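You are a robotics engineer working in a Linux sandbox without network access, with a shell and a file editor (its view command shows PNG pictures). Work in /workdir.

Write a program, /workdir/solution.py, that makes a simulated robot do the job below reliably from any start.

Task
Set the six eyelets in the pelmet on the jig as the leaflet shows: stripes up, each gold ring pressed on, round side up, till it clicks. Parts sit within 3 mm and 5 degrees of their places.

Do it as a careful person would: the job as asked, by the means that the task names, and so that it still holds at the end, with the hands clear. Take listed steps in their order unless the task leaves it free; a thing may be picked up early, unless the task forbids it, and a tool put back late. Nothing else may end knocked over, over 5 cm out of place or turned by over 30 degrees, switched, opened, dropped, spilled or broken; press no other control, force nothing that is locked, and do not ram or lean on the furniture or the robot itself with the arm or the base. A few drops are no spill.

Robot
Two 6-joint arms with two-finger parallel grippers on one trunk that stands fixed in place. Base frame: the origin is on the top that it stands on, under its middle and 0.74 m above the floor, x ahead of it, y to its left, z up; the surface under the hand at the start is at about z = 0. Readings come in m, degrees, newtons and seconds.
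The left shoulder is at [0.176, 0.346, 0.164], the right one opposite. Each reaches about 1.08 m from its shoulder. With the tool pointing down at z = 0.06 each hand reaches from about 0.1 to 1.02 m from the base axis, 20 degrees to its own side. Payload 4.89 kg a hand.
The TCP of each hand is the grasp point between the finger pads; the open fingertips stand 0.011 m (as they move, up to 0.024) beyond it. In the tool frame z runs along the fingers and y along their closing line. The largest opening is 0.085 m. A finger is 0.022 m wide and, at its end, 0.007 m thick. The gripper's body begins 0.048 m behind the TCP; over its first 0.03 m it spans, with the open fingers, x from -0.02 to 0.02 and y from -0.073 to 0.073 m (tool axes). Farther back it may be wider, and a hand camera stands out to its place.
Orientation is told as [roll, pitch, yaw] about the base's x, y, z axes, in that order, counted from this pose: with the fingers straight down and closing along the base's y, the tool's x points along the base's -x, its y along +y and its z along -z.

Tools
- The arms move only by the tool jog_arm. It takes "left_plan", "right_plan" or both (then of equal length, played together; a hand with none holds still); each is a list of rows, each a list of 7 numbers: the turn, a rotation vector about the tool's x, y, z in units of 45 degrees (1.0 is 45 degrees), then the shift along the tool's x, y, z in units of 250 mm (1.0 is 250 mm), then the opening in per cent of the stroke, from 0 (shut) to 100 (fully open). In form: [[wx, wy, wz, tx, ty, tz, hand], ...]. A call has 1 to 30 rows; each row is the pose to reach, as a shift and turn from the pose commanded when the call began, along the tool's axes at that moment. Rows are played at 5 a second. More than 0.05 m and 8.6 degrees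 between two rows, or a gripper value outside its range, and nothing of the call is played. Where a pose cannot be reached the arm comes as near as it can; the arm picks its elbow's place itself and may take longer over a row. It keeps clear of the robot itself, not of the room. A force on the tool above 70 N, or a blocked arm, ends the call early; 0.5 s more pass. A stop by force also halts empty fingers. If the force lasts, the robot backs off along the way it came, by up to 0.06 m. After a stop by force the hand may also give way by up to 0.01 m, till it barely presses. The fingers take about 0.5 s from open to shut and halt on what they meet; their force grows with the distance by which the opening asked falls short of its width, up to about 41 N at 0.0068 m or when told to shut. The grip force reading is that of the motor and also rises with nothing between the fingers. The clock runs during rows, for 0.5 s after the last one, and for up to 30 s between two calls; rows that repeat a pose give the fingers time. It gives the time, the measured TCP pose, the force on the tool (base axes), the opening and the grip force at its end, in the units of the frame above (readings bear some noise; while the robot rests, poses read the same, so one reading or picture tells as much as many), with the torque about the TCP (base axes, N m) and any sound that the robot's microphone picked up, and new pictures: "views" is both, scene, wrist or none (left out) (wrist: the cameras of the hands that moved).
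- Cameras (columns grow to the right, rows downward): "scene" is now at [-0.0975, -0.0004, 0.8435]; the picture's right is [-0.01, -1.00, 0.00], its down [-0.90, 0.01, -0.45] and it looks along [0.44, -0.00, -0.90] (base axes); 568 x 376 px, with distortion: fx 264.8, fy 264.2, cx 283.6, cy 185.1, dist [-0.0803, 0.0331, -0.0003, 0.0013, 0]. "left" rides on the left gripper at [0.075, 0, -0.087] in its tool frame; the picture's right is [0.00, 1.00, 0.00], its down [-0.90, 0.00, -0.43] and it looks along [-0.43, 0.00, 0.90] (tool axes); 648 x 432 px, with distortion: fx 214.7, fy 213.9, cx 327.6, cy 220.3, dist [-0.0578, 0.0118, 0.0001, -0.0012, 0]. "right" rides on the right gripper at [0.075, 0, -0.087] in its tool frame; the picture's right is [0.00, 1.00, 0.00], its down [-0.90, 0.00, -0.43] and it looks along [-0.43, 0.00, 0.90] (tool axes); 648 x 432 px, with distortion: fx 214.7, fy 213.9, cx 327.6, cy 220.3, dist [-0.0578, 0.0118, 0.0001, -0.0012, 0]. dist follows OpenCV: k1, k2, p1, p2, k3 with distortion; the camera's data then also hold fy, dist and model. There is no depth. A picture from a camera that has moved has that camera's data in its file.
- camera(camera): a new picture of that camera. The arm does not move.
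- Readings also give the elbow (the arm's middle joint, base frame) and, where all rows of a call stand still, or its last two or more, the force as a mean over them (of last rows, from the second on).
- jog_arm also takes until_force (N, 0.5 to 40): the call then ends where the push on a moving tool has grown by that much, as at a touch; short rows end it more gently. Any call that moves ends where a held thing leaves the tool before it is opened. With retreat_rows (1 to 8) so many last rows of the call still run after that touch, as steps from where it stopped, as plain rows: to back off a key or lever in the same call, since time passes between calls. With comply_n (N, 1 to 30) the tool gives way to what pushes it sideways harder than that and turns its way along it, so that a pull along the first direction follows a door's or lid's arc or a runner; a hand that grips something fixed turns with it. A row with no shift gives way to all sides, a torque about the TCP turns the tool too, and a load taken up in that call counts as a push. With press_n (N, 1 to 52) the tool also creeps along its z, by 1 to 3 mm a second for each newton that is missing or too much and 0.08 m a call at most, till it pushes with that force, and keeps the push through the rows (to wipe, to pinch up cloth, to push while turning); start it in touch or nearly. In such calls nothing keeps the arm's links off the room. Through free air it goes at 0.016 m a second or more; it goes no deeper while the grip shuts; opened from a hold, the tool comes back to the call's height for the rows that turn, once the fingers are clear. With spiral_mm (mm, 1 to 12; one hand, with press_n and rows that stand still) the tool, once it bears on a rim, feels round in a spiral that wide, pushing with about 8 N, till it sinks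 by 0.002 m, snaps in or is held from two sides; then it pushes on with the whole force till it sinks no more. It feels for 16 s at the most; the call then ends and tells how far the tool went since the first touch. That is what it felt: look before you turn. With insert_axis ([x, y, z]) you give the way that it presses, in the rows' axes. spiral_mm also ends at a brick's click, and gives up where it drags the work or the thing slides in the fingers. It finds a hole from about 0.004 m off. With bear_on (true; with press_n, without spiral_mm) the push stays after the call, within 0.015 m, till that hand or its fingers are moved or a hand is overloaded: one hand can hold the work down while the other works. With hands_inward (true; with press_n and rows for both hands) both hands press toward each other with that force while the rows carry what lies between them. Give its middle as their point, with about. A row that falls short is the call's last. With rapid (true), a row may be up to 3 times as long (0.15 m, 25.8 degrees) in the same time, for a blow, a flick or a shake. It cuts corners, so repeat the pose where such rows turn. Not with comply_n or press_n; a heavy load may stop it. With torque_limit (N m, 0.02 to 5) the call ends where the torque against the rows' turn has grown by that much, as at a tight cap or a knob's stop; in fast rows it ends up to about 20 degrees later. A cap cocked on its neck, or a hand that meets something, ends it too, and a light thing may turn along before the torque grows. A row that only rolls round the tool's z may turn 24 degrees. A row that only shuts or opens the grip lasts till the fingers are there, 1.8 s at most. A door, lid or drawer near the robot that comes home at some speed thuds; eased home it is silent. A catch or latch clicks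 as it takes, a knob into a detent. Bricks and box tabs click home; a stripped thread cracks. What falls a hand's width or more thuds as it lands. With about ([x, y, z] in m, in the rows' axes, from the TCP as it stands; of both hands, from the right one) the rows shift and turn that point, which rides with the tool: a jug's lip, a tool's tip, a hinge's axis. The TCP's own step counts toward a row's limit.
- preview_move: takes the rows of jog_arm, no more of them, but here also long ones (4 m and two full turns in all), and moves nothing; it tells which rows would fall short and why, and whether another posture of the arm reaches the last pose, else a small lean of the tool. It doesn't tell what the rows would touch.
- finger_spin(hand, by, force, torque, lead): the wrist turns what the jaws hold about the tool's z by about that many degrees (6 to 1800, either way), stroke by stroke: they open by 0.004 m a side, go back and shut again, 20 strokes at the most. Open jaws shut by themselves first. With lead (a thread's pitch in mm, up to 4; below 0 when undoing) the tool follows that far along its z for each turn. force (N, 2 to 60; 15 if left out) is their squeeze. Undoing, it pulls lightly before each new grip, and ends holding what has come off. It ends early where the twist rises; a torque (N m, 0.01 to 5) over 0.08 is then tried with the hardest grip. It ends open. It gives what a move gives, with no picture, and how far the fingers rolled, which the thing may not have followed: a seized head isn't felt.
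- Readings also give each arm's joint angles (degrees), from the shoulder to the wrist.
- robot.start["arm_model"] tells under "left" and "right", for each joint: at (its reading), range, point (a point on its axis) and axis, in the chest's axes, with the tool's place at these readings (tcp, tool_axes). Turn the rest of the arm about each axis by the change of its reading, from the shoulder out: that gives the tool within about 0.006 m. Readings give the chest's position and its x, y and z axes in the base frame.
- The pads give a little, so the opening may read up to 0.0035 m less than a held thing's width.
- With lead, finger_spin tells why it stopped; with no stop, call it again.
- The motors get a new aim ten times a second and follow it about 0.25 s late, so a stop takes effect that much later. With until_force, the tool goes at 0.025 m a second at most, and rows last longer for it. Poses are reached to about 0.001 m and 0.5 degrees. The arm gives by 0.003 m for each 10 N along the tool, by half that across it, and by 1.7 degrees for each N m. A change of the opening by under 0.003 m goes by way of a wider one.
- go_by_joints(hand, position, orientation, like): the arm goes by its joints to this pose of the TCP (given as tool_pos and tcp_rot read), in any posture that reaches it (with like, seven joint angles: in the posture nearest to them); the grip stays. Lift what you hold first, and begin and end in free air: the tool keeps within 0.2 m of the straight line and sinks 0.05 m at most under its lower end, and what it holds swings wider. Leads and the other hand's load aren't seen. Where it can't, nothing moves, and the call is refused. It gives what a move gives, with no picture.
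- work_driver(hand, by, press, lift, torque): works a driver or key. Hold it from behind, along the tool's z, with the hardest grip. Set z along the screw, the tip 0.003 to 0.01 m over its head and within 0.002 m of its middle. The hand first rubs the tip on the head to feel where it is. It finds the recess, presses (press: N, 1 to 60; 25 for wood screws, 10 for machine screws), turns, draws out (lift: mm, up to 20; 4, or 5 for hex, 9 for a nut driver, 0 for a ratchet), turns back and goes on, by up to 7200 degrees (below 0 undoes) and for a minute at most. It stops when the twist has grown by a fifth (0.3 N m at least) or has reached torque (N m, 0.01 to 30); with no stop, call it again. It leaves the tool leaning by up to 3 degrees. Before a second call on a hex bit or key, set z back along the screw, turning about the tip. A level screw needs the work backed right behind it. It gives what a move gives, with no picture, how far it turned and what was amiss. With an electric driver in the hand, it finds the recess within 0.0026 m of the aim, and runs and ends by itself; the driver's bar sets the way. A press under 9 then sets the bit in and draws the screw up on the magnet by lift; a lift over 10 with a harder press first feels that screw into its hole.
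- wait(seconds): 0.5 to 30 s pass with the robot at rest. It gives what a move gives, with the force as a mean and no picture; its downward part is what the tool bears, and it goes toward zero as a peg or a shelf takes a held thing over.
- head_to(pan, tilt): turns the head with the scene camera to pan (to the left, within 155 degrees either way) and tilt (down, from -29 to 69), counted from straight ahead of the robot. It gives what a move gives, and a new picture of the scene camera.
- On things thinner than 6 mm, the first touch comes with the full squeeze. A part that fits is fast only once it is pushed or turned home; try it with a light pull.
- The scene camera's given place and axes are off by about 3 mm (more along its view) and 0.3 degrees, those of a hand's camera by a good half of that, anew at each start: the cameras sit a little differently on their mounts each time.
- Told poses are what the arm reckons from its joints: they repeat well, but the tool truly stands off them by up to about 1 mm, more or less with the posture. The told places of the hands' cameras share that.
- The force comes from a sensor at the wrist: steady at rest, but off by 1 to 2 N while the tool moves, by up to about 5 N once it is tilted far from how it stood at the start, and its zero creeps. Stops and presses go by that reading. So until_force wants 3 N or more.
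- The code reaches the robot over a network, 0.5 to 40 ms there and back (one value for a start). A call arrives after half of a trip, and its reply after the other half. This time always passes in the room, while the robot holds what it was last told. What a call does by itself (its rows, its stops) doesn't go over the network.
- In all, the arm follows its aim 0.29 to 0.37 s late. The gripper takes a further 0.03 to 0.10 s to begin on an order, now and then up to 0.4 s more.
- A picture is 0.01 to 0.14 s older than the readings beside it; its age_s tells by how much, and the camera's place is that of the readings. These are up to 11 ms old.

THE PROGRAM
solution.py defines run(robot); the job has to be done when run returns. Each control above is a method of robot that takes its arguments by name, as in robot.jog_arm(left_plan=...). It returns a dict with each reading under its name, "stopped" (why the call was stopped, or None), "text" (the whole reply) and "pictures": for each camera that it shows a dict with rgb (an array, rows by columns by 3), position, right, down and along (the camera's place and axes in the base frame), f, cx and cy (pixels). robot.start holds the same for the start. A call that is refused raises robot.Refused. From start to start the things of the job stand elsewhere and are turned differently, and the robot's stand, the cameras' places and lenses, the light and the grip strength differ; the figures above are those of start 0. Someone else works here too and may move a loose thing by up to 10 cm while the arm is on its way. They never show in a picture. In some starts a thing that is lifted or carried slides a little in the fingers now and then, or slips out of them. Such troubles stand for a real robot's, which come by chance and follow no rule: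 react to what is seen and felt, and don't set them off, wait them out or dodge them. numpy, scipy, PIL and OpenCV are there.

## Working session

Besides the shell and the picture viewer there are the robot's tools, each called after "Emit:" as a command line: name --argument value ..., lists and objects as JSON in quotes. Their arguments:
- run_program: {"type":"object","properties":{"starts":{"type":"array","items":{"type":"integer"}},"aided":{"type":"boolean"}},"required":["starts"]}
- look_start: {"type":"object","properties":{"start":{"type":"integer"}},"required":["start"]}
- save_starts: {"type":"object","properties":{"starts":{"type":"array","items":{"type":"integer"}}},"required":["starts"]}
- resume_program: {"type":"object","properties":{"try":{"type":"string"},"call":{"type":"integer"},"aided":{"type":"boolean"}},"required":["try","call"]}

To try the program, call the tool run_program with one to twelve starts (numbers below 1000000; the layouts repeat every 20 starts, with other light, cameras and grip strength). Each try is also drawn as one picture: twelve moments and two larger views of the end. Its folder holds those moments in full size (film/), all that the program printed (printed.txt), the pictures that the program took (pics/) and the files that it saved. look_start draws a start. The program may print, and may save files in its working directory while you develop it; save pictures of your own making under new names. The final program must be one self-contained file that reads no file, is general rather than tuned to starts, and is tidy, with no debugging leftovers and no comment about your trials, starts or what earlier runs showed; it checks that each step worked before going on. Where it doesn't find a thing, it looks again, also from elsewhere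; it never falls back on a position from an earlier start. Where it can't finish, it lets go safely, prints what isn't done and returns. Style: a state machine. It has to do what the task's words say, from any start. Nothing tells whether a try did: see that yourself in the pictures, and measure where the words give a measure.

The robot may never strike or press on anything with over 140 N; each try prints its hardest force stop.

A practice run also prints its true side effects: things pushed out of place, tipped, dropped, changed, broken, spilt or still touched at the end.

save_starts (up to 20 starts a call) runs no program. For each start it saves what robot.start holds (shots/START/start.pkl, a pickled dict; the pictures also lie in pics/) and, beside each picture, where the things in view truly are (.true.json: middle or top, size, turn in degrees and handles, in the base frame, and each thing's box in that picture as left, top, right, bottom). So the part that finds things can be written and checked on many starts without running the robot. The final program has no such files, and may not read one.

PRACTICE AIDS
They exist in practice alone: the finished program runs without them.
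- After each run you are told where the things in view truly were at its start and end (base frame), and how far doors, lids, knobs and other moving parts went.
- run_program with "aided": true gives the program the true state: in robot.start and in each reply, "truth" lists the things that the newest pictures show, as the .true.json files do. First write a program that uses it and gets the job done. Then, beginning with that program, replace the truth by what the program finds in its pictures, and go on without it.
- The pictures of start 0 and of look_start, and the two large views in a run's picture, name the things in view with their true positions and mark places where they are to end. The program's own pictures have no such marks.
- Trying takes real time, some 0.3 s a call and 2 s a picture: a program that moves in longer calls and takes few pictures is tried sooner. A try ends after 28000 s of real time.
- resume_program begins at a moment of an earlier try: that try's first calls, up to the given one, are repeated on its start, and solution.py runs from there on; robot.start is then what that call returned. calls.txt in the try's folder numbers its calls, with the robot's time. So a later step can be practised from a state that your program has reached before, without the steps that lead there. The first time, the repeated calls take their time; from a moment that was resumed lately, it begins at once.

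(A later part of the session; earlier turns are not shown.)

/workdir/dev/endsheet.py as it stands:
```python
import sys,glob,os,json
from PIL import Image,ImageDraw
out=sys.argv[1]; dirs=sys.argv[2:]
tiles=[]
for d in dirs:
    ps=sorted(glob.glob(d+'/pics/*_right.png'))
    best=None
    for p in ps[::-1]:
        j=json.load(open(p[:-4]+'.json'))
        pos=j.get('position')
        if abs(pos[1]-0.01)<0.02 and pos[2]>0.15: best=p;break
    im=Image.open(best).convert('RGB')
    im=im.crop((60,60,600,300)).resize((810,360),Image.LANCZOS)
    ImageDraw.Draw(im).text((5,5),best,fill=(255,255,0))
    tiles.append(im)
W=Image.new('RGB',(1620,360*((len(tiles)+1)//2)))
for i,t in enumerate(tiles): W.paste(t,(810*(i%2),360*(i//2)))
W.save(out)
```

Emit:
run_program --starts '[300,301,302,303,304]'

```text
start 300: the program ran to its end; ended at 379 s after 237 calls; force stops 0; side effects: none; picture: runs/047_start300/film.png
truly, at the start (base frame, m): buckram strip middle [0.414, 0.277, 0.025], turned -90.0 degrees; striped pelmet middle [0.409, -0.215, 0.026], turned -90.0 degrees; eyelet collar middle [0.197, 0.446, 0.014], turned -89.0 degrees; eyelet collar middle [0.198, 0.373, 0.014], turned -89.0 degrees; eyelet collar middle [0.2, 0.3, 0.014], turned -89.0 degrees; eyelet collar middle [0.269, 0.447, 0.014], turned -89.0 degrees; eyelet collar middle [0.27, 0.374, 0.014], turned -89.0 degrees; eyelet collar middle [0.272, 0.301, 0.014], turned -89.0 degrees; eyelet ring middle [0.204, -0.306, 0.009], turned -91.0 degrees; eyelet ring middle [0.203, -0.379, 0.009], turned -91.0 degrees; eyelet ring middle [0.203, -0.452, 0.009], turned -91.0 degrees; eyelet ring middle [0.276, -0.306, 0.009], turned -91.0 degrees; eyelet ring middle [0.275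, -0.379, 0.009], turned -91.0 degrees; eyelet ring middle [0.275, -0.452, 0.009], turned -91.0 degrees; leaflet middle [0.595, 0.045, 0.133], turned -92.0 degrees; pelmet rest middle [0.41, -0.215, 0.012], turned -90.0 degrees
truly, at the end (base frame, m): buckram strip middle [0.27, 0.01, 0.029], turned -90.0 degrees; striped pelmet middle [0.243, 0.01, 0.031], turned -90.0 degrees; eyelet collar middle [0.27, 0.185, 0.029], turned -132.0 degrees; eyelet collar middle [0.271, 0.044, 0.029], turned -101.0 degrees; eyelet collar middle [0.27, -0.095, 0.029], turned -78.0 degrees; eyelet collar middle [0.271, 0.115, 0.029], turned -126.0 degrees; eyelet collar middle [0.271, -0.024, 0.029], turned -86.0 degrees; eyelet collar middle [0.27, -0.165, 0.029], turned -90.0 degrees; eyelet ring middle [0.271, -0.024, 0.037], turned -76.0 degrees; eyelet ring middle [0.27, -0.165, 0.037], turned -49.0 degrees; eyelet ring middle [0.27, 0.185, 0.037], turned -88.0 degrees; eyelet ring middle [0.27, -0.095, 0.037], turned -52.0 degrees; buckram rest middle [0.414, 0.277, 0.012], turned -90.0 degrees; front ring tray middle [0.239, -0.379, 0.005], turned -91.0 degrees; back ring tray middle [0.234, 0.374, 0.005], turned -89.0 degrees; pelmet rest middle [0.41, -0.215, 0.012], turned -90.0 degrees

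start 301: the program ran to its end; ended at 378 s after 234 calls; force stops 0; side effects: none; picture: runs/047_start301/film.png
truly, at the start (base frame, m): buckram strip middle [0.414, 0.257, 0.025], turned -93.0 degrees; striped pelmet middle [0.409, -0.215, 0.026], turned -90.0 degrees; eyelet collar middle [0.216, 0.463, 0.014], turned -90.0 degrees; eyelet collar middle [0.216, 0.39, 0.014], turned -90.0 degrees; eyelet collar middle [0.216, 0.317, 0.014], turned -90.0 degrees; eyelet collar middle [0.288, 0.463, 0.014], turned -90.0 degrees; eyelet collar middle [0.288, 0.39, 0.014], turned -90.0 degrees; eyelet collar middle [0.288, 0.317, 0.014], turned -90.0 degrees; eyelet ring middle [0.198, -0.301, 0.009], turned -86.0 degrees; eyelet ring middle [0.202, -0.374, 0.009], turned -86.0 degrees; eyelet ring middle [0.207, -0.447, 0.009], turned -86.0 degrees; eyelet ring middle [0.27, -0.297, 0.009], turned -86.0 degrees; eyelet ring middle [0.274, -0.37, 0.009], turned -86.0 degrees; eyelet ring middle [0.279, -0.443, 0.009], turned -86.0 degrees; leaflet middle [0.588, 0.05, 0.133], turned -90.0 degrees; back ring tray middle [0.252, 0.39, 0.005], turned -90.0 degrees
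truly, at the end (base frame, m): buckram strip middle [0.27, 0.011, 0.029], turned -90.0 degrees; striped pelmet middle [0.243, 0.011, 0.031], turned -90.0 degrees; eyelet collar middle [0.27, 0.045, 0.029], turned -135.0 degrees; eyelet collar middle [0.271, 0.115, 0.029], turned -101.0 degrees; eyelet collar middle [0.27, -0.094, 0.029], turned -86.0 degrees; eyelet collar middle [0.27, 0.185, 0.029], turned -133.0 degrees; eyelet collar middle [0.271, -0.025, 0.029], turned -111.0 degrees; eyelet collar middle [0.271, -0.165, 0.029], turned -96.0 degrees; eyelet ring middle [0.271, -0.025, 0.037], turned -75.0 degrees; eyelet ring middle [0.271, -0.165, 0.037], turned -47.0 degrees; eyelet ring middle [0.27, 0.185, 0.037], turned -86.0 degrees; eyelet ring middle [0.27, -0.094, 0.037], turned -51.0 degrees; buckram rest middle [0.414, 0.257, 0.012], turned -93.0 degrees; back ring tray middle [0.252, 0.39, 0.005], turned -90.0 degrees; front ring tray middle [0.238, -0.372, 0.005], turned -86.0 degrees; pelmet rest middle [0.41, -0.215, 0.012], turned -90.0 degrees

start 302: the program ran to its end; ended at 382 s after 224 calls; force stops 0; side effects: none; picture: runs/047_start302/film.png
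truly, at the start (base frame, m): buckram strip middle [0.406, 0.272, 0.025], turned -89.0 degrees; striped pelmet middle [0.395, -0.22, 0.026], turned -91.0 degrees; eyelet collar middle [0.206, 0.452, 0.014], turned -92.0 degrees; eyelet collar middle [0.203, 0.379, 0.014], turned -92.0 degrees; eyelet collar middle [0.2, 0.306, 0.014], turned -92.0 degrees; eyelet collar middle [0.277, 0.45, 0.014], turned -92.0 degrees; eyelet collar middle [0.275, 0.377, 0.014], turned -92.0 degrees; eyelet collar middle [0.272, 0.304, 0.014], turned -92.0 degrees; eyelet ring middle [0.214, -0.29, 0.009], turned -90.0 degrees; eyelet ring middle [0.214, -0.363, 0.009], turned -90.0 degrees; eyelet ring middle [0.214, -0.436, 0.009], turned -90.0 degrees; eyelet ring middle [0.286, -0.29, 0.009], turned -90.0 degrees; eyelet ring middle [0.286, -0.363, 0.009], turned -90.0 degrees; eyelet ring middle [0.286, -0.436, 0.009], turned -90.0 degrees; leaflet middle [0.585, 0.028, 0.133], turned -89.0 degrees; pelmet rest middle [0.395, -0.22, 0.012], turned -91.0 degrees
truly, at the end (base frame, m): buckram strip middle [0.271, 0.01, 0.029], turned -90.0 degrees; striped pelmet middle [0.243, 0.011, 0.031], turned -90.0 degrees; eyelet collar middle [0.27, 0.185, 0.029], turned -135.0 degrees; eyelet collar middle [0.271, 0.045, 0.029], turned -105.0 degrees; eyelet collar middle [0.27, -0.094, 0.029], turned -82.0 degrees; eyelet collar middle [0.27, 0.115, 0.029], turned -131.0 degrees; eyelet collar middle [0.27, -0.025, 0.029], turned -110.0 degrees; eyelet collar middle [0.27, -0.164, 0.029], turned -94.0 degrees; eyelet ring middle [0.27, 0.115, 0.037], turned -98.0 degrees; eyelet ring middle [0.27, -0.025, 0.037], turned -80.0 degrees; eyelet ring middle [0.27, -0.164, 0.037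], turned -54.0 degrees; eyelet ring middle [0.27, 0.185, 0.037], turned -90.0 degrees; eyelet ring middle [0.27, -0.094, 0.037], turned -56.0 degrees; buckram rest middle [0.406, 0.272, 0.012], turned -89.0 degrees; front ring tray middle [0.25, -0.363, 0.005], turned -90.0 degrees; back ring tray middle [0.239, 0.378, 0.005], turned -92.0 degrees

start 303: the program ran to its end; ended at 374 s after 237 calls; force stops 0; side effects: none; picture: runs/047_start303/film.png
truly, at the start (base frame, m): buckram strip middle [0.41, 0.235, 0.025], turned -90.0 degrees; striped pelmet middle [0.419, -0.259, 0.026], turned -92.0 degrees; eyelet collar middle [0.214, 0.312, 0.014], turned -89.0 degrees; eyelet collar middle [0.285, 0.386, 0.014], turned -89.0 degrees; eyelet collar middle [0.286, 0.313, 0.014], turned -89.0 degrees; eyelet ring middle [0.213, -0.304, 0.009], turned -93.0 degrees; eyelet ring middle [0.209, -0.377, 0.009], turned -93.0 degrees; eyelet ring middle [0.205, -0.45, 0.009], turned -93.0 degrees; eyelet ring middle [0.285, -0.308, 0.009], turned -93.0 degrees; eyelet ring middle [0.281, -0.381, 0.009], turned -93.0 degrees; eyelet ring middle [0.277, -0.454, 0.009], turned -93.0 degrees; leaflet middle [0.611, -0.032, 0.133], turned -89.0 degrees; pelmet rest middle [0.42, -0.259, 0.012], turned -92.0 degrees; buckram rest middle [0.41, 0.235, 0.012], turned -90.0 degrees; eyelet setting jig middle [0.245, 0.01, 0.019], turned -90.0 degrees
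truly, at the end (base frame, m): buckram strip middle [0.27, 0.01, 0.029], turned -90.0 degrees; striped pelmet middle [0.243, 0.01, 0.031], turned -90.0 degrees; eyelet collar middle [0.27, 0.185, 0.029], turned -108.0 degrees; eyelet collar middle [0.269, 0.045, 0.029], turned -106.0 degrees; eyelet collar middle [0.271, -0.095, 0.029], turned -83.0 degrees; eyelet collar middle [0.27, 0.116, 0.029], turned -130.0 degrees; eyelet collar middle [0.27, -0.025, 0.029], turned -109.0 degrees; eyelet collar middle [0.271, -0.165, 0.029], turned -93.0 degrees; eyelet ring middle [0.27, 0.116, 0.037], turned -99.0 degrees; eyelet ring middle [0.269, 0.045, 0.037], turned -80.0 degrees; eyelet ring middle [0.271, -0.165, 0.037], turned -51.0 degrees; eyelet ring middle [0.27, 0.185, 0.037], turned -90.0 degrees; eyelet ring middle [0.27, -0.025, 0.037], turned -74.0 degrees; eyelet ring middle [0.271, -0.095, 0.037], turned -54.0 degrees; pelmet rest middle [0.42, -0.259, 0.012], turned -92.0 degrees; back ring tray middle [0.249, 0.386, 0.005], turned -89.0 degrees

start 304: the program ran to its end; ended at 373 s after 228 calls; force stops 0; side effects: none; picture: runs/047_start304/film.png
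truly, at the start (base frame, m): buckram strip middle [0.421, 0.282, 0.025], turned -89.0 degrees; striped pelmet middle [0.395, -0.224, 0.026], turned -91.0 degrees; eyelet collar middle [0.196, 0.456, 0.014], turned -89.0 degrees; eyelet collar middle [0.198, 0.383, 0.014], turned -89.0 degrees; eyelet collar middle [0.2, 0.31, 0.014], turned -89.0 degrees; eyelet collar middle [0.268, 0.458, 0.014], turned -89.0 degrees; eyelet collar middle [0.27, 0.385, 0.014], turned -89.0 degrees; eyelet collar middle [0.272, 0.312, 0.014], turned -89.0 degrees; eyelet ring middle [0.214, -0.29, 0.009], turned -90.0 degrees; eyelet ring middle [0.214, -0.363, 0.009], turned -90.0 degrees; eyelet ring middle [0.214, -0.436, 0.009], turned -90.0 degrees; eyelet ring middle [0.286, -0.29, 0.009], turned -90.0 degrees; eyelet ring middle [0.286, -0.363, 0.009], turned -90.0 degrees; eyelet ring middle [0.286, -0.436, 0.009], turned -90.0 degrees; leaflet middle [0.607, 0.018, 0.133], turned -93.0 degrees; back ring tray middle [0.234, 0.384, 0.005], turned -89.0 degrees
truly, at the end (base frame, m): buckram strip middle [0.27, 0.01, 0.029], turned -90.0 degrees; striped pelmet middle [0.243, 0.011, 0.031], turned -90.0 degrees; eyelet collar middle [0.27, 0.185, 0.029], turned -135.0 degrees; eyelet collar middle [0.271, 0.045, 0.029], turned -104.0 degrees; eyelet collar middle [0.27, -0.095, 0.029], turned -78.0 degrees; eyelet collar middle [0.269, 0.115, 0.029], turned -130.0 degrees; eyelet collar middle [0.271, -0.025, 0.029], turned -108.0 degrees; eyelet collar middle [0.27, -0.165, 0.029], turned -90.0 degrees; eyelet ring middle [0.269, 0.115, 0.037], turned -99.0 degrees; eyelet ring middle [0.271, -0.025, 0.037], turned -81.0 degrees; eyelet ring middle [0.27, -0.165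, 0.037], turned -54.0 degrees; eyelet ring middle [0.27, 0.185, 0.037], turned -90.0 degrees; eyelet ring middle [0.271, 0.045, 0.037], turned -74.0 degrees; eyelet ring middle [0.27, -0.095, 0.037], turned -55.0 degrees; buckram rest middle [0.421, 0.282, 0.012], turned -89.0 degrees; front ring tray middle [0.25, -0.363, 0.005], turned -90.0 degrees
```

```bash
cd /workdir; for d in runs/047_start*; do echo "== $d"; cat $d/printed.txt; done; python dev/endsheet.py /tmp/e47.png runs/047_start*
```

```text
== runs/047_start300
== runs/047_start301
== runs/047_start302
== runs/047_start303
== runs/047_start304
```

View /tmp/e47.png

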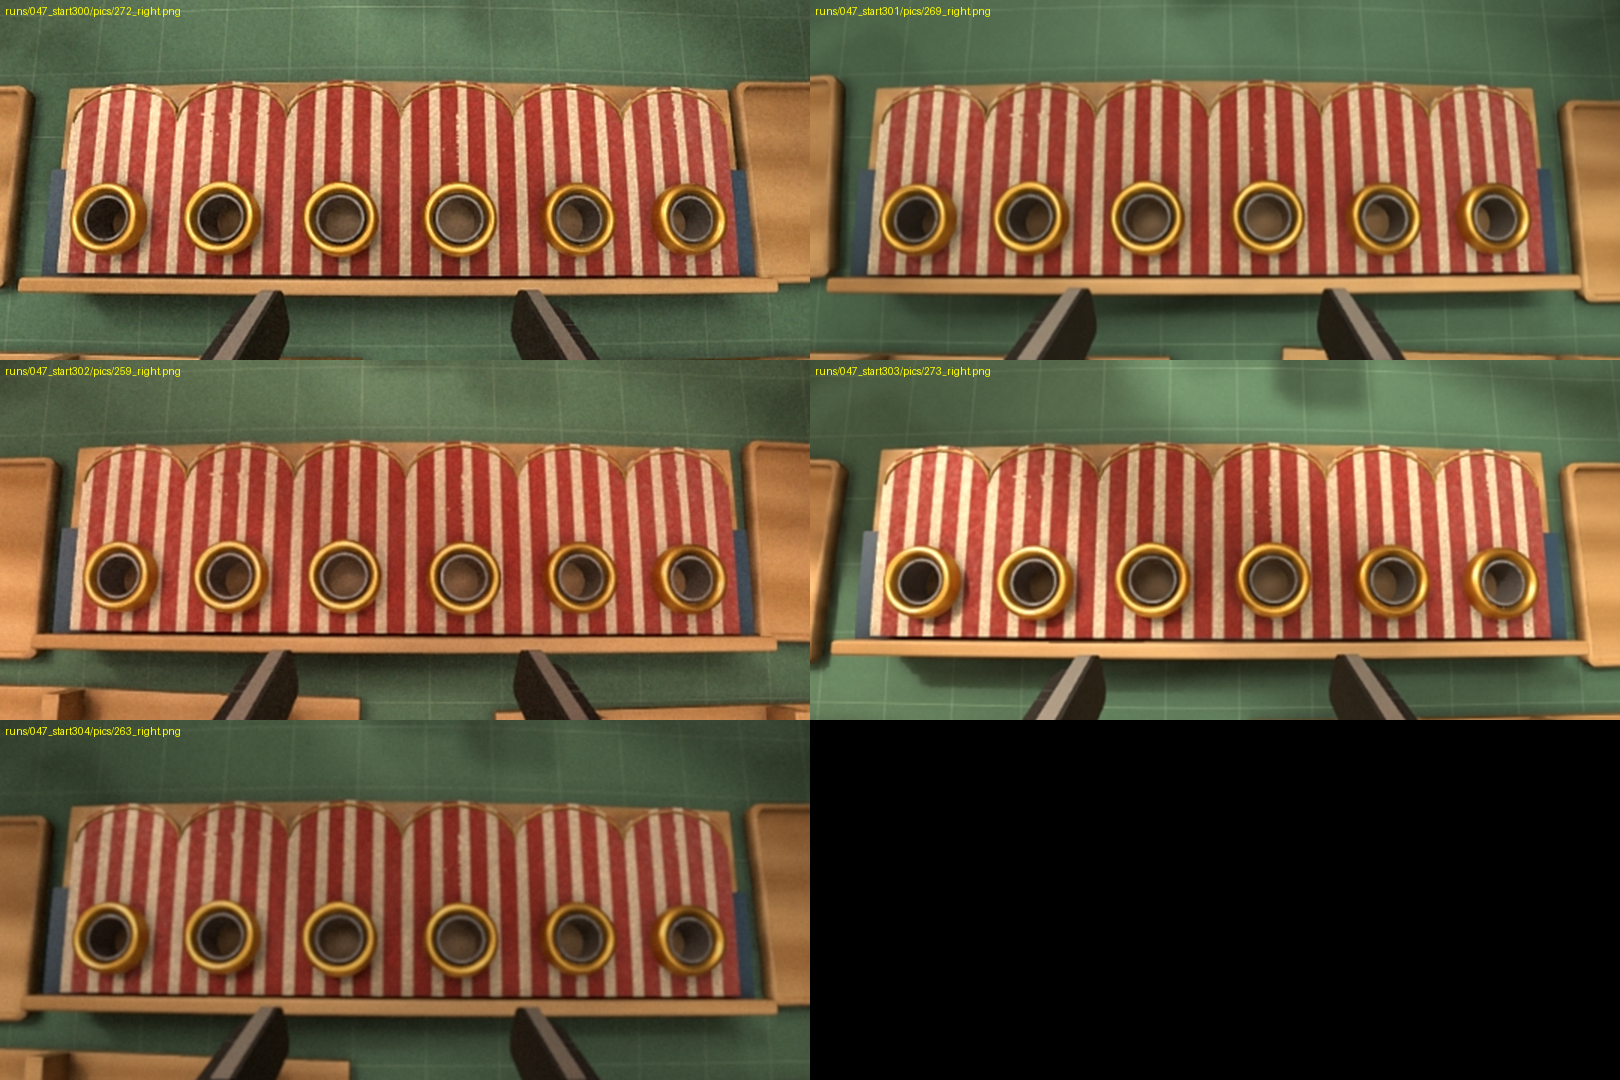

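```bash
cd /workdir; ls runs/047_start300; head -c 1500 runs/047_start300/calls.txt; echo; grep -c -i "snap\|click" runs/047_start*/calls.txt; ls dev
```

```text
calls.txt
film
film.png
pics
printed.txt
solution.py
1 1.5 s jog_arm
2 3.7 s jog_arm
3 4.7 s jog_arm
4 6.8 s jog_arm
5 10.0 s jog_arm
6 12.4 s jog_arm
7 14.7 s jog_arm
8 19.4 s jog_arm
9 22.2 s jog_arm
10 25.3 s jog_arm
11 28.6 s jog_arm
12 31.0 s jog_arm
13 33.2 s jog_arm
14 37.9 s jog_arm
15 40.8 s jog_arm
16 43.1 s jog_arm
17 46.8 s jog_arm
18 47.0 s preview_move
19 48.8 s jog_arm
20 51.5 s jog_arm
21 52.8 s jog_arm
22 56.6 s jog_arm
23 57.5 s jog_arm
24 58.3 s jog_arm
25 59.2 s jog_arm
26 60.7 s jog_arm
27 61.9 s jog_arm
28 62.8 s jog_arm
29 64.0 s jog_arm
30 65.5 s jog_arm
31 69.0 s jog_arm
32 69.4 s preview_move
33 71.4 s jog_arm
34 74.0 s jog_arm
35 75.3 s jog_arm
36 78.7 s jog_arm
37 79.6 s jog_arm
38 80.4 s jog_arm
39 81.2 s jog_arm
40 82.8 s jog_arm
41 84.0 s jog_arm
42 84.9 s jog_arm
43 86.1 s jog_arm
44 87.6 s jog_arm
45 90.7 s jog_arm
46 91.0 s preview_move
47 92.4 s jog_arm
48 92.9 s preview_move
49 94.5 s jog_arm
50 96.9 s jog_arm
51 98.2 s jog_arm
52 101.4 s jog_arm
53 102.3 s jog_arm
54 103.1 s jog_arm
55 104.0 s jog_arm
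56 105.5 s jog_arm
57 106.7 s jog_arm
58 107.6 s jog_arm
59 108.8 s jog_arm
60 110.3 s jog_arm
61 113.4 s jog_arm
62 113.7 s preview_move
63 115.5 s jog_arm
64 118.1 s jog_arm
65 119.3 s jog_arm
66 122.5 s jog_arm
67 123.4 s jog_arm
68 124.3 s jog_arm
69 125.1 s jog_arm
70 126.6 s jog_arm
71 127.8 s jog_arm
72 128.7 s jog_arm
73 129.9 s jog_arm
74 131.4 s jog_arm
75 134.3 s jog_arm
76 134.9 s preview_move
77 136.7 s jog_arm
78 139.1 s jog_arm
79 140.3 s jog_arm
80 143.6 s jog_arm
81 144.4 s jog
runs/047_start300/calls.txt:0
runs/047_start301/calls.txt:0
runs/047_start302/calls.txt:0
runs/047_start303/calls.txt:0
runs/047_start304/calls.txt:0
chk.py
e1.py
e2.py
e3.py
e4.py
e5.py
e6.py
e7.py
e8.py
endsheet.py
ev.py
ev2.py
ev3.py
ev4.py
ev5.py
ev6.py
gr.py
gripdur.py
lg.sh
lib.py
mk.py
mont.py
mounts.pkl
picsheet.py
pv.py
recs.py
rv.py
short.py
sm.py
sw.py
t1.py
t10.py
t11.py
t12.py
t13.py
t14.py
t15.py
t16.py
t17.py
t18.py
t19.py
t2.py
t20.py
t21.py
t22.py
t23.py
t24.py
t25.py
t26.py
t27.py
t3.py
t4.py
t5.py
t6.py
t7.py
t8.py
t9.py
vis.py
zoom.py
```

Emit:
run_program --starts '[305,306,307,308,309,310,311]'

```text
start 305: the program ran to its end; ended at 389 s after 235 calls; force stops 0; side effects: none; picture: runs/048_start305/film.png
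truly, at the start (base frame, m): buckram strip middle [0.396, 0.236, 0.025], turned -89.0 degrees; striped pelmet middle [0.406, -0.216, 0.026], turned -93.0 degrees; eyelet collar middle [0.214, 0.31, 0.014], turned -90.0 degrees; eyelet collar middle [0.286, 0.456, 0.014], turned -90.0 degrees; eyelet collar middle [0.286, 0.383, 0.014], turned -90.0 degrees; eyelet collar middle [0.286, 0.31, 0.014], turned -90.0 degrees; eyelet ring middle [0.207, -0.285, 0.009], turned -94.0 degrees; eyelet ring middle [0.202, -0.358, 0.009], turned -94.0 degrees; eyelet ring middle [0.196, -0.431, 0.009], turned -94.0 degrees; eyelet ring middle [0.279, -0.29, 0.009], turned -94.0 degrees; eyelet ring middle [0.274, -0.363, 0.009], turned -94.0 degrees; eyelet ring middle [0.268, -0.436, 0.009], turned -94.0 degrees; leaflet middle [0.61, 0.014, 0.133], turned -87.0 degrees; pelmet rest middle [0.407, -0.216, 0.012], turned -93.0 degrees; eyelet setting jig middle [0.245, 0.01, 0.019], turned -90.0 degrees; buckram rest middle [0.396, 0.236, 0.012], turned -89.0 degrees
truly, at the end (base frame, m): buckram strip middle [0.27, 0.01, 0.029], turned -90.0 degrees; striped pelmet middle [0.242, 0.01, 0.031], turned -90.0 degrees; eyelet collar middle [0.269, 0.185, 0.029], turned -135.0 degrees; eyelet collar middle [0.27, 0.044, 0.029], turned -106.0 degrees; eyelet collar middle [0.27, -0.095, 0.029], turned -85.0 degrees; eyelet collar middle [0.27, 0.115, 0.029], turned -130.0 degrees; eyelet collar middle [0.27, -0.025, 0.029], turned -110.0 degrees; eyelet collar middle [0.27, -0.166, 0.029], turned -94.0 degrees; eyelet ring middle [0.269, 0.185, 0.037], turned -104.0 degrees; eyelet ring middle [0.27, 0.044, 0.037], turned -89.0 degrees; eyelet ring middle [0.27, -0.166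, 0.037], turned -60.0 degrees; eyelet ring middle [0.27, 0.115, 0.037], turned -96.0 degrees; eyelet ring middle [0.27, -0.025, 0.037], turned -80.0 degrees; eyelet ring middle [0.27, -0.095, 0.037], turned -60.0 degrees; back ring tray middle [0.25, 0.383, 0.005], turned -90.0 degrees; buckram rest middle [0.396, 0.236, 0.012], turned -89.0 degrees

start 306: the program ran to its end; ended at 391 s after 234 calls; force stops 0; side effects: none; picture: runs/048_start306/film.png
truly, at the start (base frame, m): buckram strip middle [0.399, 0.242, 0.025], turned -90.0 degrees; striped pelmet middle [0.407, -0.242, 0.026], turned -91.0 degrees; eyelet collar middle [0.206, 0.448, 0.014], turned -86.0 degrees; eyelet collar middle [0.21, 0.375, 0.014], turned -86.0 degrees; eyelet collar middle [0.215, 0.303, 0.014], turned -86.0 degrees; eyelet collar middle [0.278, 0.453, 0.014], turned -86.0 degrees; eyelet ring middle [0.218, -0.285, 0.009], turned -93.0 degrees; eyelet ring middle [0.215, -0.358, 0.009], turned -93.0 degrees; eyelet ring middle [0.211, -0.431, 0.009], turned -93.0 degrees; eyelet ring middle [0.29, -0.288, 0.009], turned -93.0 degrees; eyelet ring middle [0.287, -0.361, 0.009], turned -93.0 degrees; eyelet ring middle [0.283, -0.434, 0.009], turned -93.0 degrees; leaflet middle [0.597, 0.031, 0.133], turned -86.0 degrees; buckram rest middle [0.399, 0.242, 0.012], turned -90.0 degrees; pelmet rest middle [0.408, -0.242, 0.012], turned -91.0 degrees; eyelet setting jig middle [0.245, 0.01, 0.019], turned -90.0 degrees
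truly, at the end (base frame, m): buckram strip middle [0.271, 0.01, 0.029], turned -90.0 degrees; striped pelmet middle [0.243, 0.01, 0.031], turned -90.0 degrees; eyelet collar middle [0.271, 0.185, 0.029], turned -128.0 degrees; eyelet collar middle [0.27, -0.025, 0.029], turned -101.0 degrees; eyelet collar middle [0.271, -0.165, 0.029], turned -79.0 degrees; eyelet collar middle [0.27, 0.115, 0.029], turned -125.0 degrees; eyelet collar middle [0.271, 0.045, 0.029], turned -107.0 degrees; eyelet collar middle [0.271, -0.095, 0.029], turned -89.0 degrees; eyelet ring middle [0.271, 0.185, 0.037], turned -102.0 degrees; eyelet ring middle [0.27, -0.025, 0.037], turned -84.0 degrees; eyelet ring middle [0.271, -0.165, 0.037], turned -63.0 degrees; eyelet ring middle [0.27, 0.115, 0.037], turned -93.0 degrees; eyelet ring middle [0.271, 0.045, 0.037], turned -78.0 degrees; eyelet ring middle [0.271, -0.095, 0.037], turned -59.0 degrees; buckram rest middle [0.399, 0.242, 0.012], turned -90.0 degrees; pelmet rest middle [0.408, -0.242, 0.012], turned -91.0 degrees

start 307: the program ran to its end; ended at 404 s after 259 calls; force stops 0; side effects: none; picture: runs/048_start307/film.png
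truly, at the start (base frame, m): buckram strip middle [0.417, 0.281, 0.025], turned -95.0 degrees; striped pelmet middle [0.405, -0.237, 0.026], turned -94.0 degrees; eyelet collar middle [0.217, 0.458, 0.014], turned -97.0 degrees; eyelet collar middle [0.209, 0.386, 0.014], turned -97.0 degrees; eyelet collar middle [0.2, 0.313, 0.014], turned -97.0 degrees; eyelet collar middle [0.289, 0.45, 0.014], turned -97.0 degrees; eyelet collar middle [0.28, 0.377, 0.014], turned -97.0 degrees; eyelet collar middle [0.272, 0.305, 0.014], turned -97.0 degrees; eyelet ring middle [0.205, -0.304, 0.009], turned -89.0 degrees; eyelet ring middle [0.206, -0.377, 0.009], turned -89.0 degrees; eyelet ring middle [0.207, -0.45, 0.009], turned -89.0 degrees; eyelet ring middle [0.277, -0.303, 0.009], turned -89.0 degrees; eyelet ring middle [0.278, -0.376, 0.009], turned -89.0 degrees; eyelet ring middle [0.279, -0.449, 0.009], turned -89.0 degrees; leaflet middle [0.609, -0.014, 0.133], turned -90.0 degrees; pelmet rest middle [0.405, -0.237, 0.012], turned -94.0 degrees
truly, at the end (base frame, m): buckram strip middle [0.27, 0.01, 0.029], turned -90.0 degrees; striped pelmet middle [0.243, 0.01, 0.031], turned -90.0 degrees; eyelet collar middle [0.27, 0.185, 0.029], turned -138.0 degrees; eyelet collar middle [0.27, 0.045, 0.029], turned -113.0 degrees; eyelet collar middle [0.271, -0.095, 0.029], turned -89.0 degrees; eyelet collar middle [0.27, 0.115, 0.029], turned -135.0 degrees; eyelet collar middle [0.271, -0.025, 0.029], turned -115.0 degrees; eyelet collar middle [0.271, -0.165, 0.029], turned -98.0 degrees; eyelet ring middle [0.27, 0.115, 0.037], turned -98.0 degrees; eyelet ring middle [0.271, -0.025, 0.037], turned -76.0 degrees; eyelet ring middle [0.271, -0.165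, 0.037], turned -48.0 degrees; eyelet ring middle [0.27, 0.185, 0.037], turned -88.0 degrees; eyelet ring middle [0.27, 0.045, 0.037], turned -70.0 degrees; eyelet ring middle [0.271, -0.095, 0.037], turned -51.0 degrees; buckram rest middle [0.417, 0.281, 0.012], turned -95.0 degrees; back ring tray middle [0.245, 0.382, 0.005], turned -97.0 degrees

start 308: the program ran to its end; ended at 373 s after 239 calls; force stops 0; side effects: none; picture: runs/048_start308/film.png
truly, at the start (base frame, m): buckram strip middle [0.42, 0.292, 0.025], turned -88.0 degrees; striped pelmet middle [0.401, -0.214, 0.026], turned -93.0 degrees; eyelet collar middle [0.193, 0.456, 0.014], turned -77.0 degrees; eyelet collar middle [0.209, 0.385, 0.014], turned -77.0 degrees; eyelet collar middle [0.225, 0.314, 0.014], turned -77.0 degrees; eyelet collar middle [0.263, 0.472, 0.014], turned -77.0 degrees; eyelet collar middle [0.279, 0.401, 0.014], turned -77.0 degrees; eyelet collar middle [0.295, 0.33, 0.014], turned -77.0 degrees; eyelet ring middle [0.211, -0.297, 0.009], turned -89.0 degrees; eyelet ring middle [0.213, -0.369, 0.009], turned -89.0 degrees; eyelet ring middle [0.215, -0.442, 0.009], turned -89.0 degrees; eyelet ring middle [0.283, -0.295, 0.009], turned -89.0 degrees; eyelet ring middle [0.285, -0.368, 0.009], turned -89.0 degrees; eyelet ring middle [0.287, -0.441, 0.009], turned -89.0 degrees; leaflet middle [0.534, -0.84, 0.303], turned -90.0 degrees; buckram rest middle [0.42, 0.292, 0.012], turned -88.0 degrees
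truly, at the end (base frame, m): buckram strip middle [0.271, 0.01, 0.029], turned -90.0 degrees; striped pelmet middle [0.244, 0.011, 0.031], turned -90.0 degrees; eyelet collar middle [0.271, 0.115, 0.029], turned -123.0 degrees; eyelet collar middle [0.271, -0.025, 0.029], turned -94.0 degrees; eyelet collar middle [0.27, -0.165, 0.029], turned -74.0 degrees; eyelet collar middle [0.271, 0.185, 0.029], turned -122.0 degrees; eyelet collar middle [0.27, 0.045, 0.029], turned -103.0 degrees; eyelet collar middle [0.27, -0.095, 0.029], turned -86.0 degrees; eyelet ring middle [0.271, 0.115, 0.037], turned -98.0 degrees; eyelet ring middle [0.271, -0.025, 0.037], turned -77.0 degrees; eyelet ring middle [0.27, -0.165, 0.037], turned -51.0 degrees; eyelet ring middle [0.271, 0.185, 0.037], turned -88.0 degrees; eyelet ring middle [0.27, -0.095, 0.037], turned -53.0 degrees; buckram rest middle [0.42, 0.292, 0.012], turned -88.0 degrees; front ring tray middle [0.249, -0.369, 0.005], turned -89.0 degrees; back ring tray middle [0.244, 0.393, 0.005], turned -77.0 degrees

start 309: the program ran to its end; ended at 385 s after 228 calls; force stops 0; side effects: none; picture: runs/048_start309/film.png
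truly, at the start (base frame, m): buckram strip middle [0.397, 0.252, 0.025], turned -88.0 degrees; striped pelmet middle [0.396, -0.217, 0.026], turned -89.0 degrees; eyelet collar middle [0.196, 0.452, 0.014], turned -89.0 degrees; eyelet collar middle [0.197, 0.379, 0.014], turned -89.0 degrees; eyelet collar middle [0.198, 0.306, 0.014], turned -89.0 degrees; eyelet collar middle [0.268, 0.453, 0.014], turned -89.0 degrees; eyelet collar middle [0.269, 0.38, 0.014], turned -89.0 degrees; eyelet collar middle [0.27, 0.307, 0.014], turned -89.0 degrees; eyelet ring middle [0.2, -0.29, 0.009], turned -90.0 degrees; eyelet ring middle [0.2, -0.363, 0.009], turned -90.0 degrees; eyelet ring middle [0.201, -0.436, 0.009], turned -90.0 degrees; eyelet ring middle [0.272, -0.289, 0.009], turned -90.0 degrees; eyelet ring middle [0.272, -0.362, 0.009], turned -90.0 degrees; eyelet ring middle [0.273, -0.435, 0.009], turned -90.0 degrees; leaflet middle [0.605, -0.039, 0.133], turned -90.0 degrees; back ring tray middle [0.233, 0.38, 0.005], turned -89.0 degrees
truly, at the end (base frame, m): buckram strip middle [0.271, 0.01, 0.029], turned -90.0 degrees; striped pelmet middle [0.244, 0.011, 0.031], turned -90.0 degrees; eyelet collar middle [0.27, 0.185, 0.029], turned -132.0 degrees; eyelet collar middle [0.271, 0.045, 0.029], turned -103.0 degrees; eyelet collar middle [0.271, -0.095, 0.029], turned -79.0 degrees; eyelet collar middle [0.27, 0.115, 0.029], turned -128.0 degrees; eyelet collar middle [0.27, -0.025, 0.029], turned -107.0 degrees; eyelet collar middle [0.271, -0.165, 0.029], turned -91.0 degrees; eyelet ring middle [0.27, 0.115, 0.037], turned -99.0 degrees; eyelet ring middle [0.27, -0.025, 0.037], turned -82.0 degrees; eyelet ring middle [0.271, -0.165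, 0.037], turned -53.0 degrees; eyelet ring middle [0.27, 0.185, 0.037], turned -91.0 degrees; eyelet ring middle [0.271, 0.045, 0.037], turned -75.0 degrees; eyelet ring middle [0.271, -0.095, 0.037], turned -55.0 degrees; buckram rest middle [0.397, 0.252, 0.012], turned -88.0 degrees; back ring tray middle [0.233, 0.38, 0.005], turned -89.0 degrees

start 310: the program ran to its end; ended at 387 s after 243 calls; force stops 0; side effects: none; picture: runs/048_start310/film.png
truly, at the start (base frame, m): buckram strip middle [0.413, 0.247, 0.025], turned -87.0 degrees; striped pelmet middle [0.42, -0.303, 0.026], turned -90.0 degrees; eyelet collar middle [0.216, 0.475, 0.014], turned -95.0 degrees; eyelet collar middle [0.209, 0.402, 0.014], turned -95.0 degrees; eyelet collar middle [0.203, 0.329, 0.014], turned -95.0 degrees; eyelet collar middle [0.287, 0.468, 0.014], turned -95.0 degrees; eyelet collar middle [0.281, 0.396, 0.014], turned -95.0 degrees; eyelet collar middle [0.275, 0.323, 0.014], turned -95.0 degrees; eyelet ring middle [0.198, -0.283, 0.009], turned -88.0 degrees; eyelet ring middle [0.201, -0.356, 0.009], turned -88.0 degrees; eyelet ring middle [0.204, -0.428, 0.009], turned -88.0 degrees; eyelet ring middle [0.27, -0.28, 0.009], turned -88.0 degrees; eyelet ring middle [0.273, -0.353, 0.009], turned -88.0 degrees; eyelet ring middle [0.276, -0.426, 0.009], turned -88.0 degrees; leaflet middle [0.62, 0.059, 0.133], turned -89.0 degrees; buckram rest middle [0.413, 0.247, 0.012], turned -87.0 degrees
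truly, at the end (base frame, m): buckram strip middle [0.27, 0.011, 0.029], turned -90.0 degrees; striped pelmet middle [0.243, 0.011, 0.031], turned -90.0 degrees; eyelet collar middle [0.271, 0.186, 0.029], turned -142.0 degrees; eyelet collar middle [0.271, 0.046, 0.029], turned -118.0 degrees; eyelet collar middle [0.27, -0.094, 0.029], turned -91.0 degrees; eyelet collar middle [0.27, 0.114, 0.029], turned -135.0 degrees; eyelet collar middle [0.271, -0.025, 0.029], turned -118.0 degrees; eyelet collar middle [0.27, -0.165, 0.029], turned -101.0 degrees; eyelet ring middle [0.27, 0.114, 0.037], turned -99.0 degrees; eyelet ring middle [0.271, -0.025, 0.037], turned -82.0 degrees; eyelet ring middle [0.27, -0.165, 0.037], turned -54.0 degrees; eyelet ring middle [0.271, 0.186, 0.037], turned -91.0 degrees; eyelet ring middle [0.271, 0.046, 0.037], turned -75.0 degrees; eyelet ring middle [0.27, -0.094, 0.037], turned -55.0 degrees; pelmet rest middle [0.421, -0.303, 0.012], turned -90.0 degrees; buckram rest middle [0.413, 0.247, 0.012], turned -87.0 degrees

start 311: the program ran to its end; ended at 368 s after 229 calls; force stops 0; side effects: none; picture: runs/048_start311/film.png
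truly, at the start (base frame, m): buckram strip middle [0.404, 0.249, 0.025], turned -90.0 degrees; striped pelmet middle [0.394, -0.238, 0.026], turned -89.0 degrees; eyelet collar middle [0.223, 0.451, 0.014], turned -92.0 degrees; eyelet collar middle [0.221, 0.379, 0.014], turned -92.0 degrees; eyelet collar middle [0.219, 0.306, 0.014], turned -92.0 degrees; eyelet collar middle [0.295, 0.449, 0.014], turned -92.0 degrees; eyelet collar middle [0.293, 0.376, 0.014], turned -92.0 degrees; eyelet collar middle [0.291, 0.303, 0.014], turned -92.0 degrees; eyelet ring middle [0.207, -0.3, 0.009], turned -95.0 degrees; eyelet ring middle [0.2, -0.373, 0.009], turned -95.0 degrees; eyelet ring middle [0.194, -0.446, 0.009], turned -95.0 degrees; eyelet ring middle [0.278, -0.307, 0.009], turned -95.0 degrees; eyelet ring middle [0.272, -0.379, 0.009], turned -95.0 degrees; eyelet ring middle [0.266, -0.452, 0.009], turned -95.0 degrees; leaflet middle [0.605, 0.051, 0.133], turned -95.0 degrees; buckram rest middle [0.404, 0.249, 0.012], turned -90.0 degrees
truly, at the end (base frame, m): buckram strip middle [0.271, 0.01, 0.029], turned -90.0 degrees; striped pelmet middle [0.243, 0.01, 0.031], turned -90.0 degrees; eyelet collar middle [0.27, 0.185, 0.029], turned -132.0 degrees; eyelet collar middle [0.269, 0.045, 0.029], turned -107.0 degrees; eyelet collar middle [0.271, -0.095, 0.029], turned -85.0 degrees; eyelet collar middle [0.27, 0.115, 0.029], turned -129.0 degrees; eyelet collar middle [0.271, -0.025, 0.029], turned -109.0 degrees; eyelet collar middle [0.271, -0.164, 0.029], turned -96.0 degrees; eyelet ring middle [0.27, 0.185, 0.037], turned -103.0 degrees; eyelet ring middle [0.269, 0.045, 0.037], turned -83.0 degrees; eyelet ring middle [0.271, -0.164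, 0.037], turned -54.0 degrees; eyelet ring middle [0.27, 0.115, 0.037], turned -93.0 degrees; eyelet ring middle [0.271, -0.025, 0.037], turned -76.0 degrees; eyelet ring middle [0.271, -0.095, 0.037], turned -56.0 degrees; back ring tray middle [0.257, 0.377, 0.005], turned -92.0 degrees; buckram rest middle [0.404, 0.249, 0.012], turned -90.0 degrees
```

```bash
cd /workdir; for d in runs/048_start*; do echo "== $d"; cat $d/printed.txt; done; python dev/endsheet.py /tmp/e48.png runs/048_start*
```

```text
== runs/048_start305
== runs/048_start306
== runs/048_start307
== runs/048_start308
== runs/048_start309
== runs/048_start310
== runs/048_start311
```

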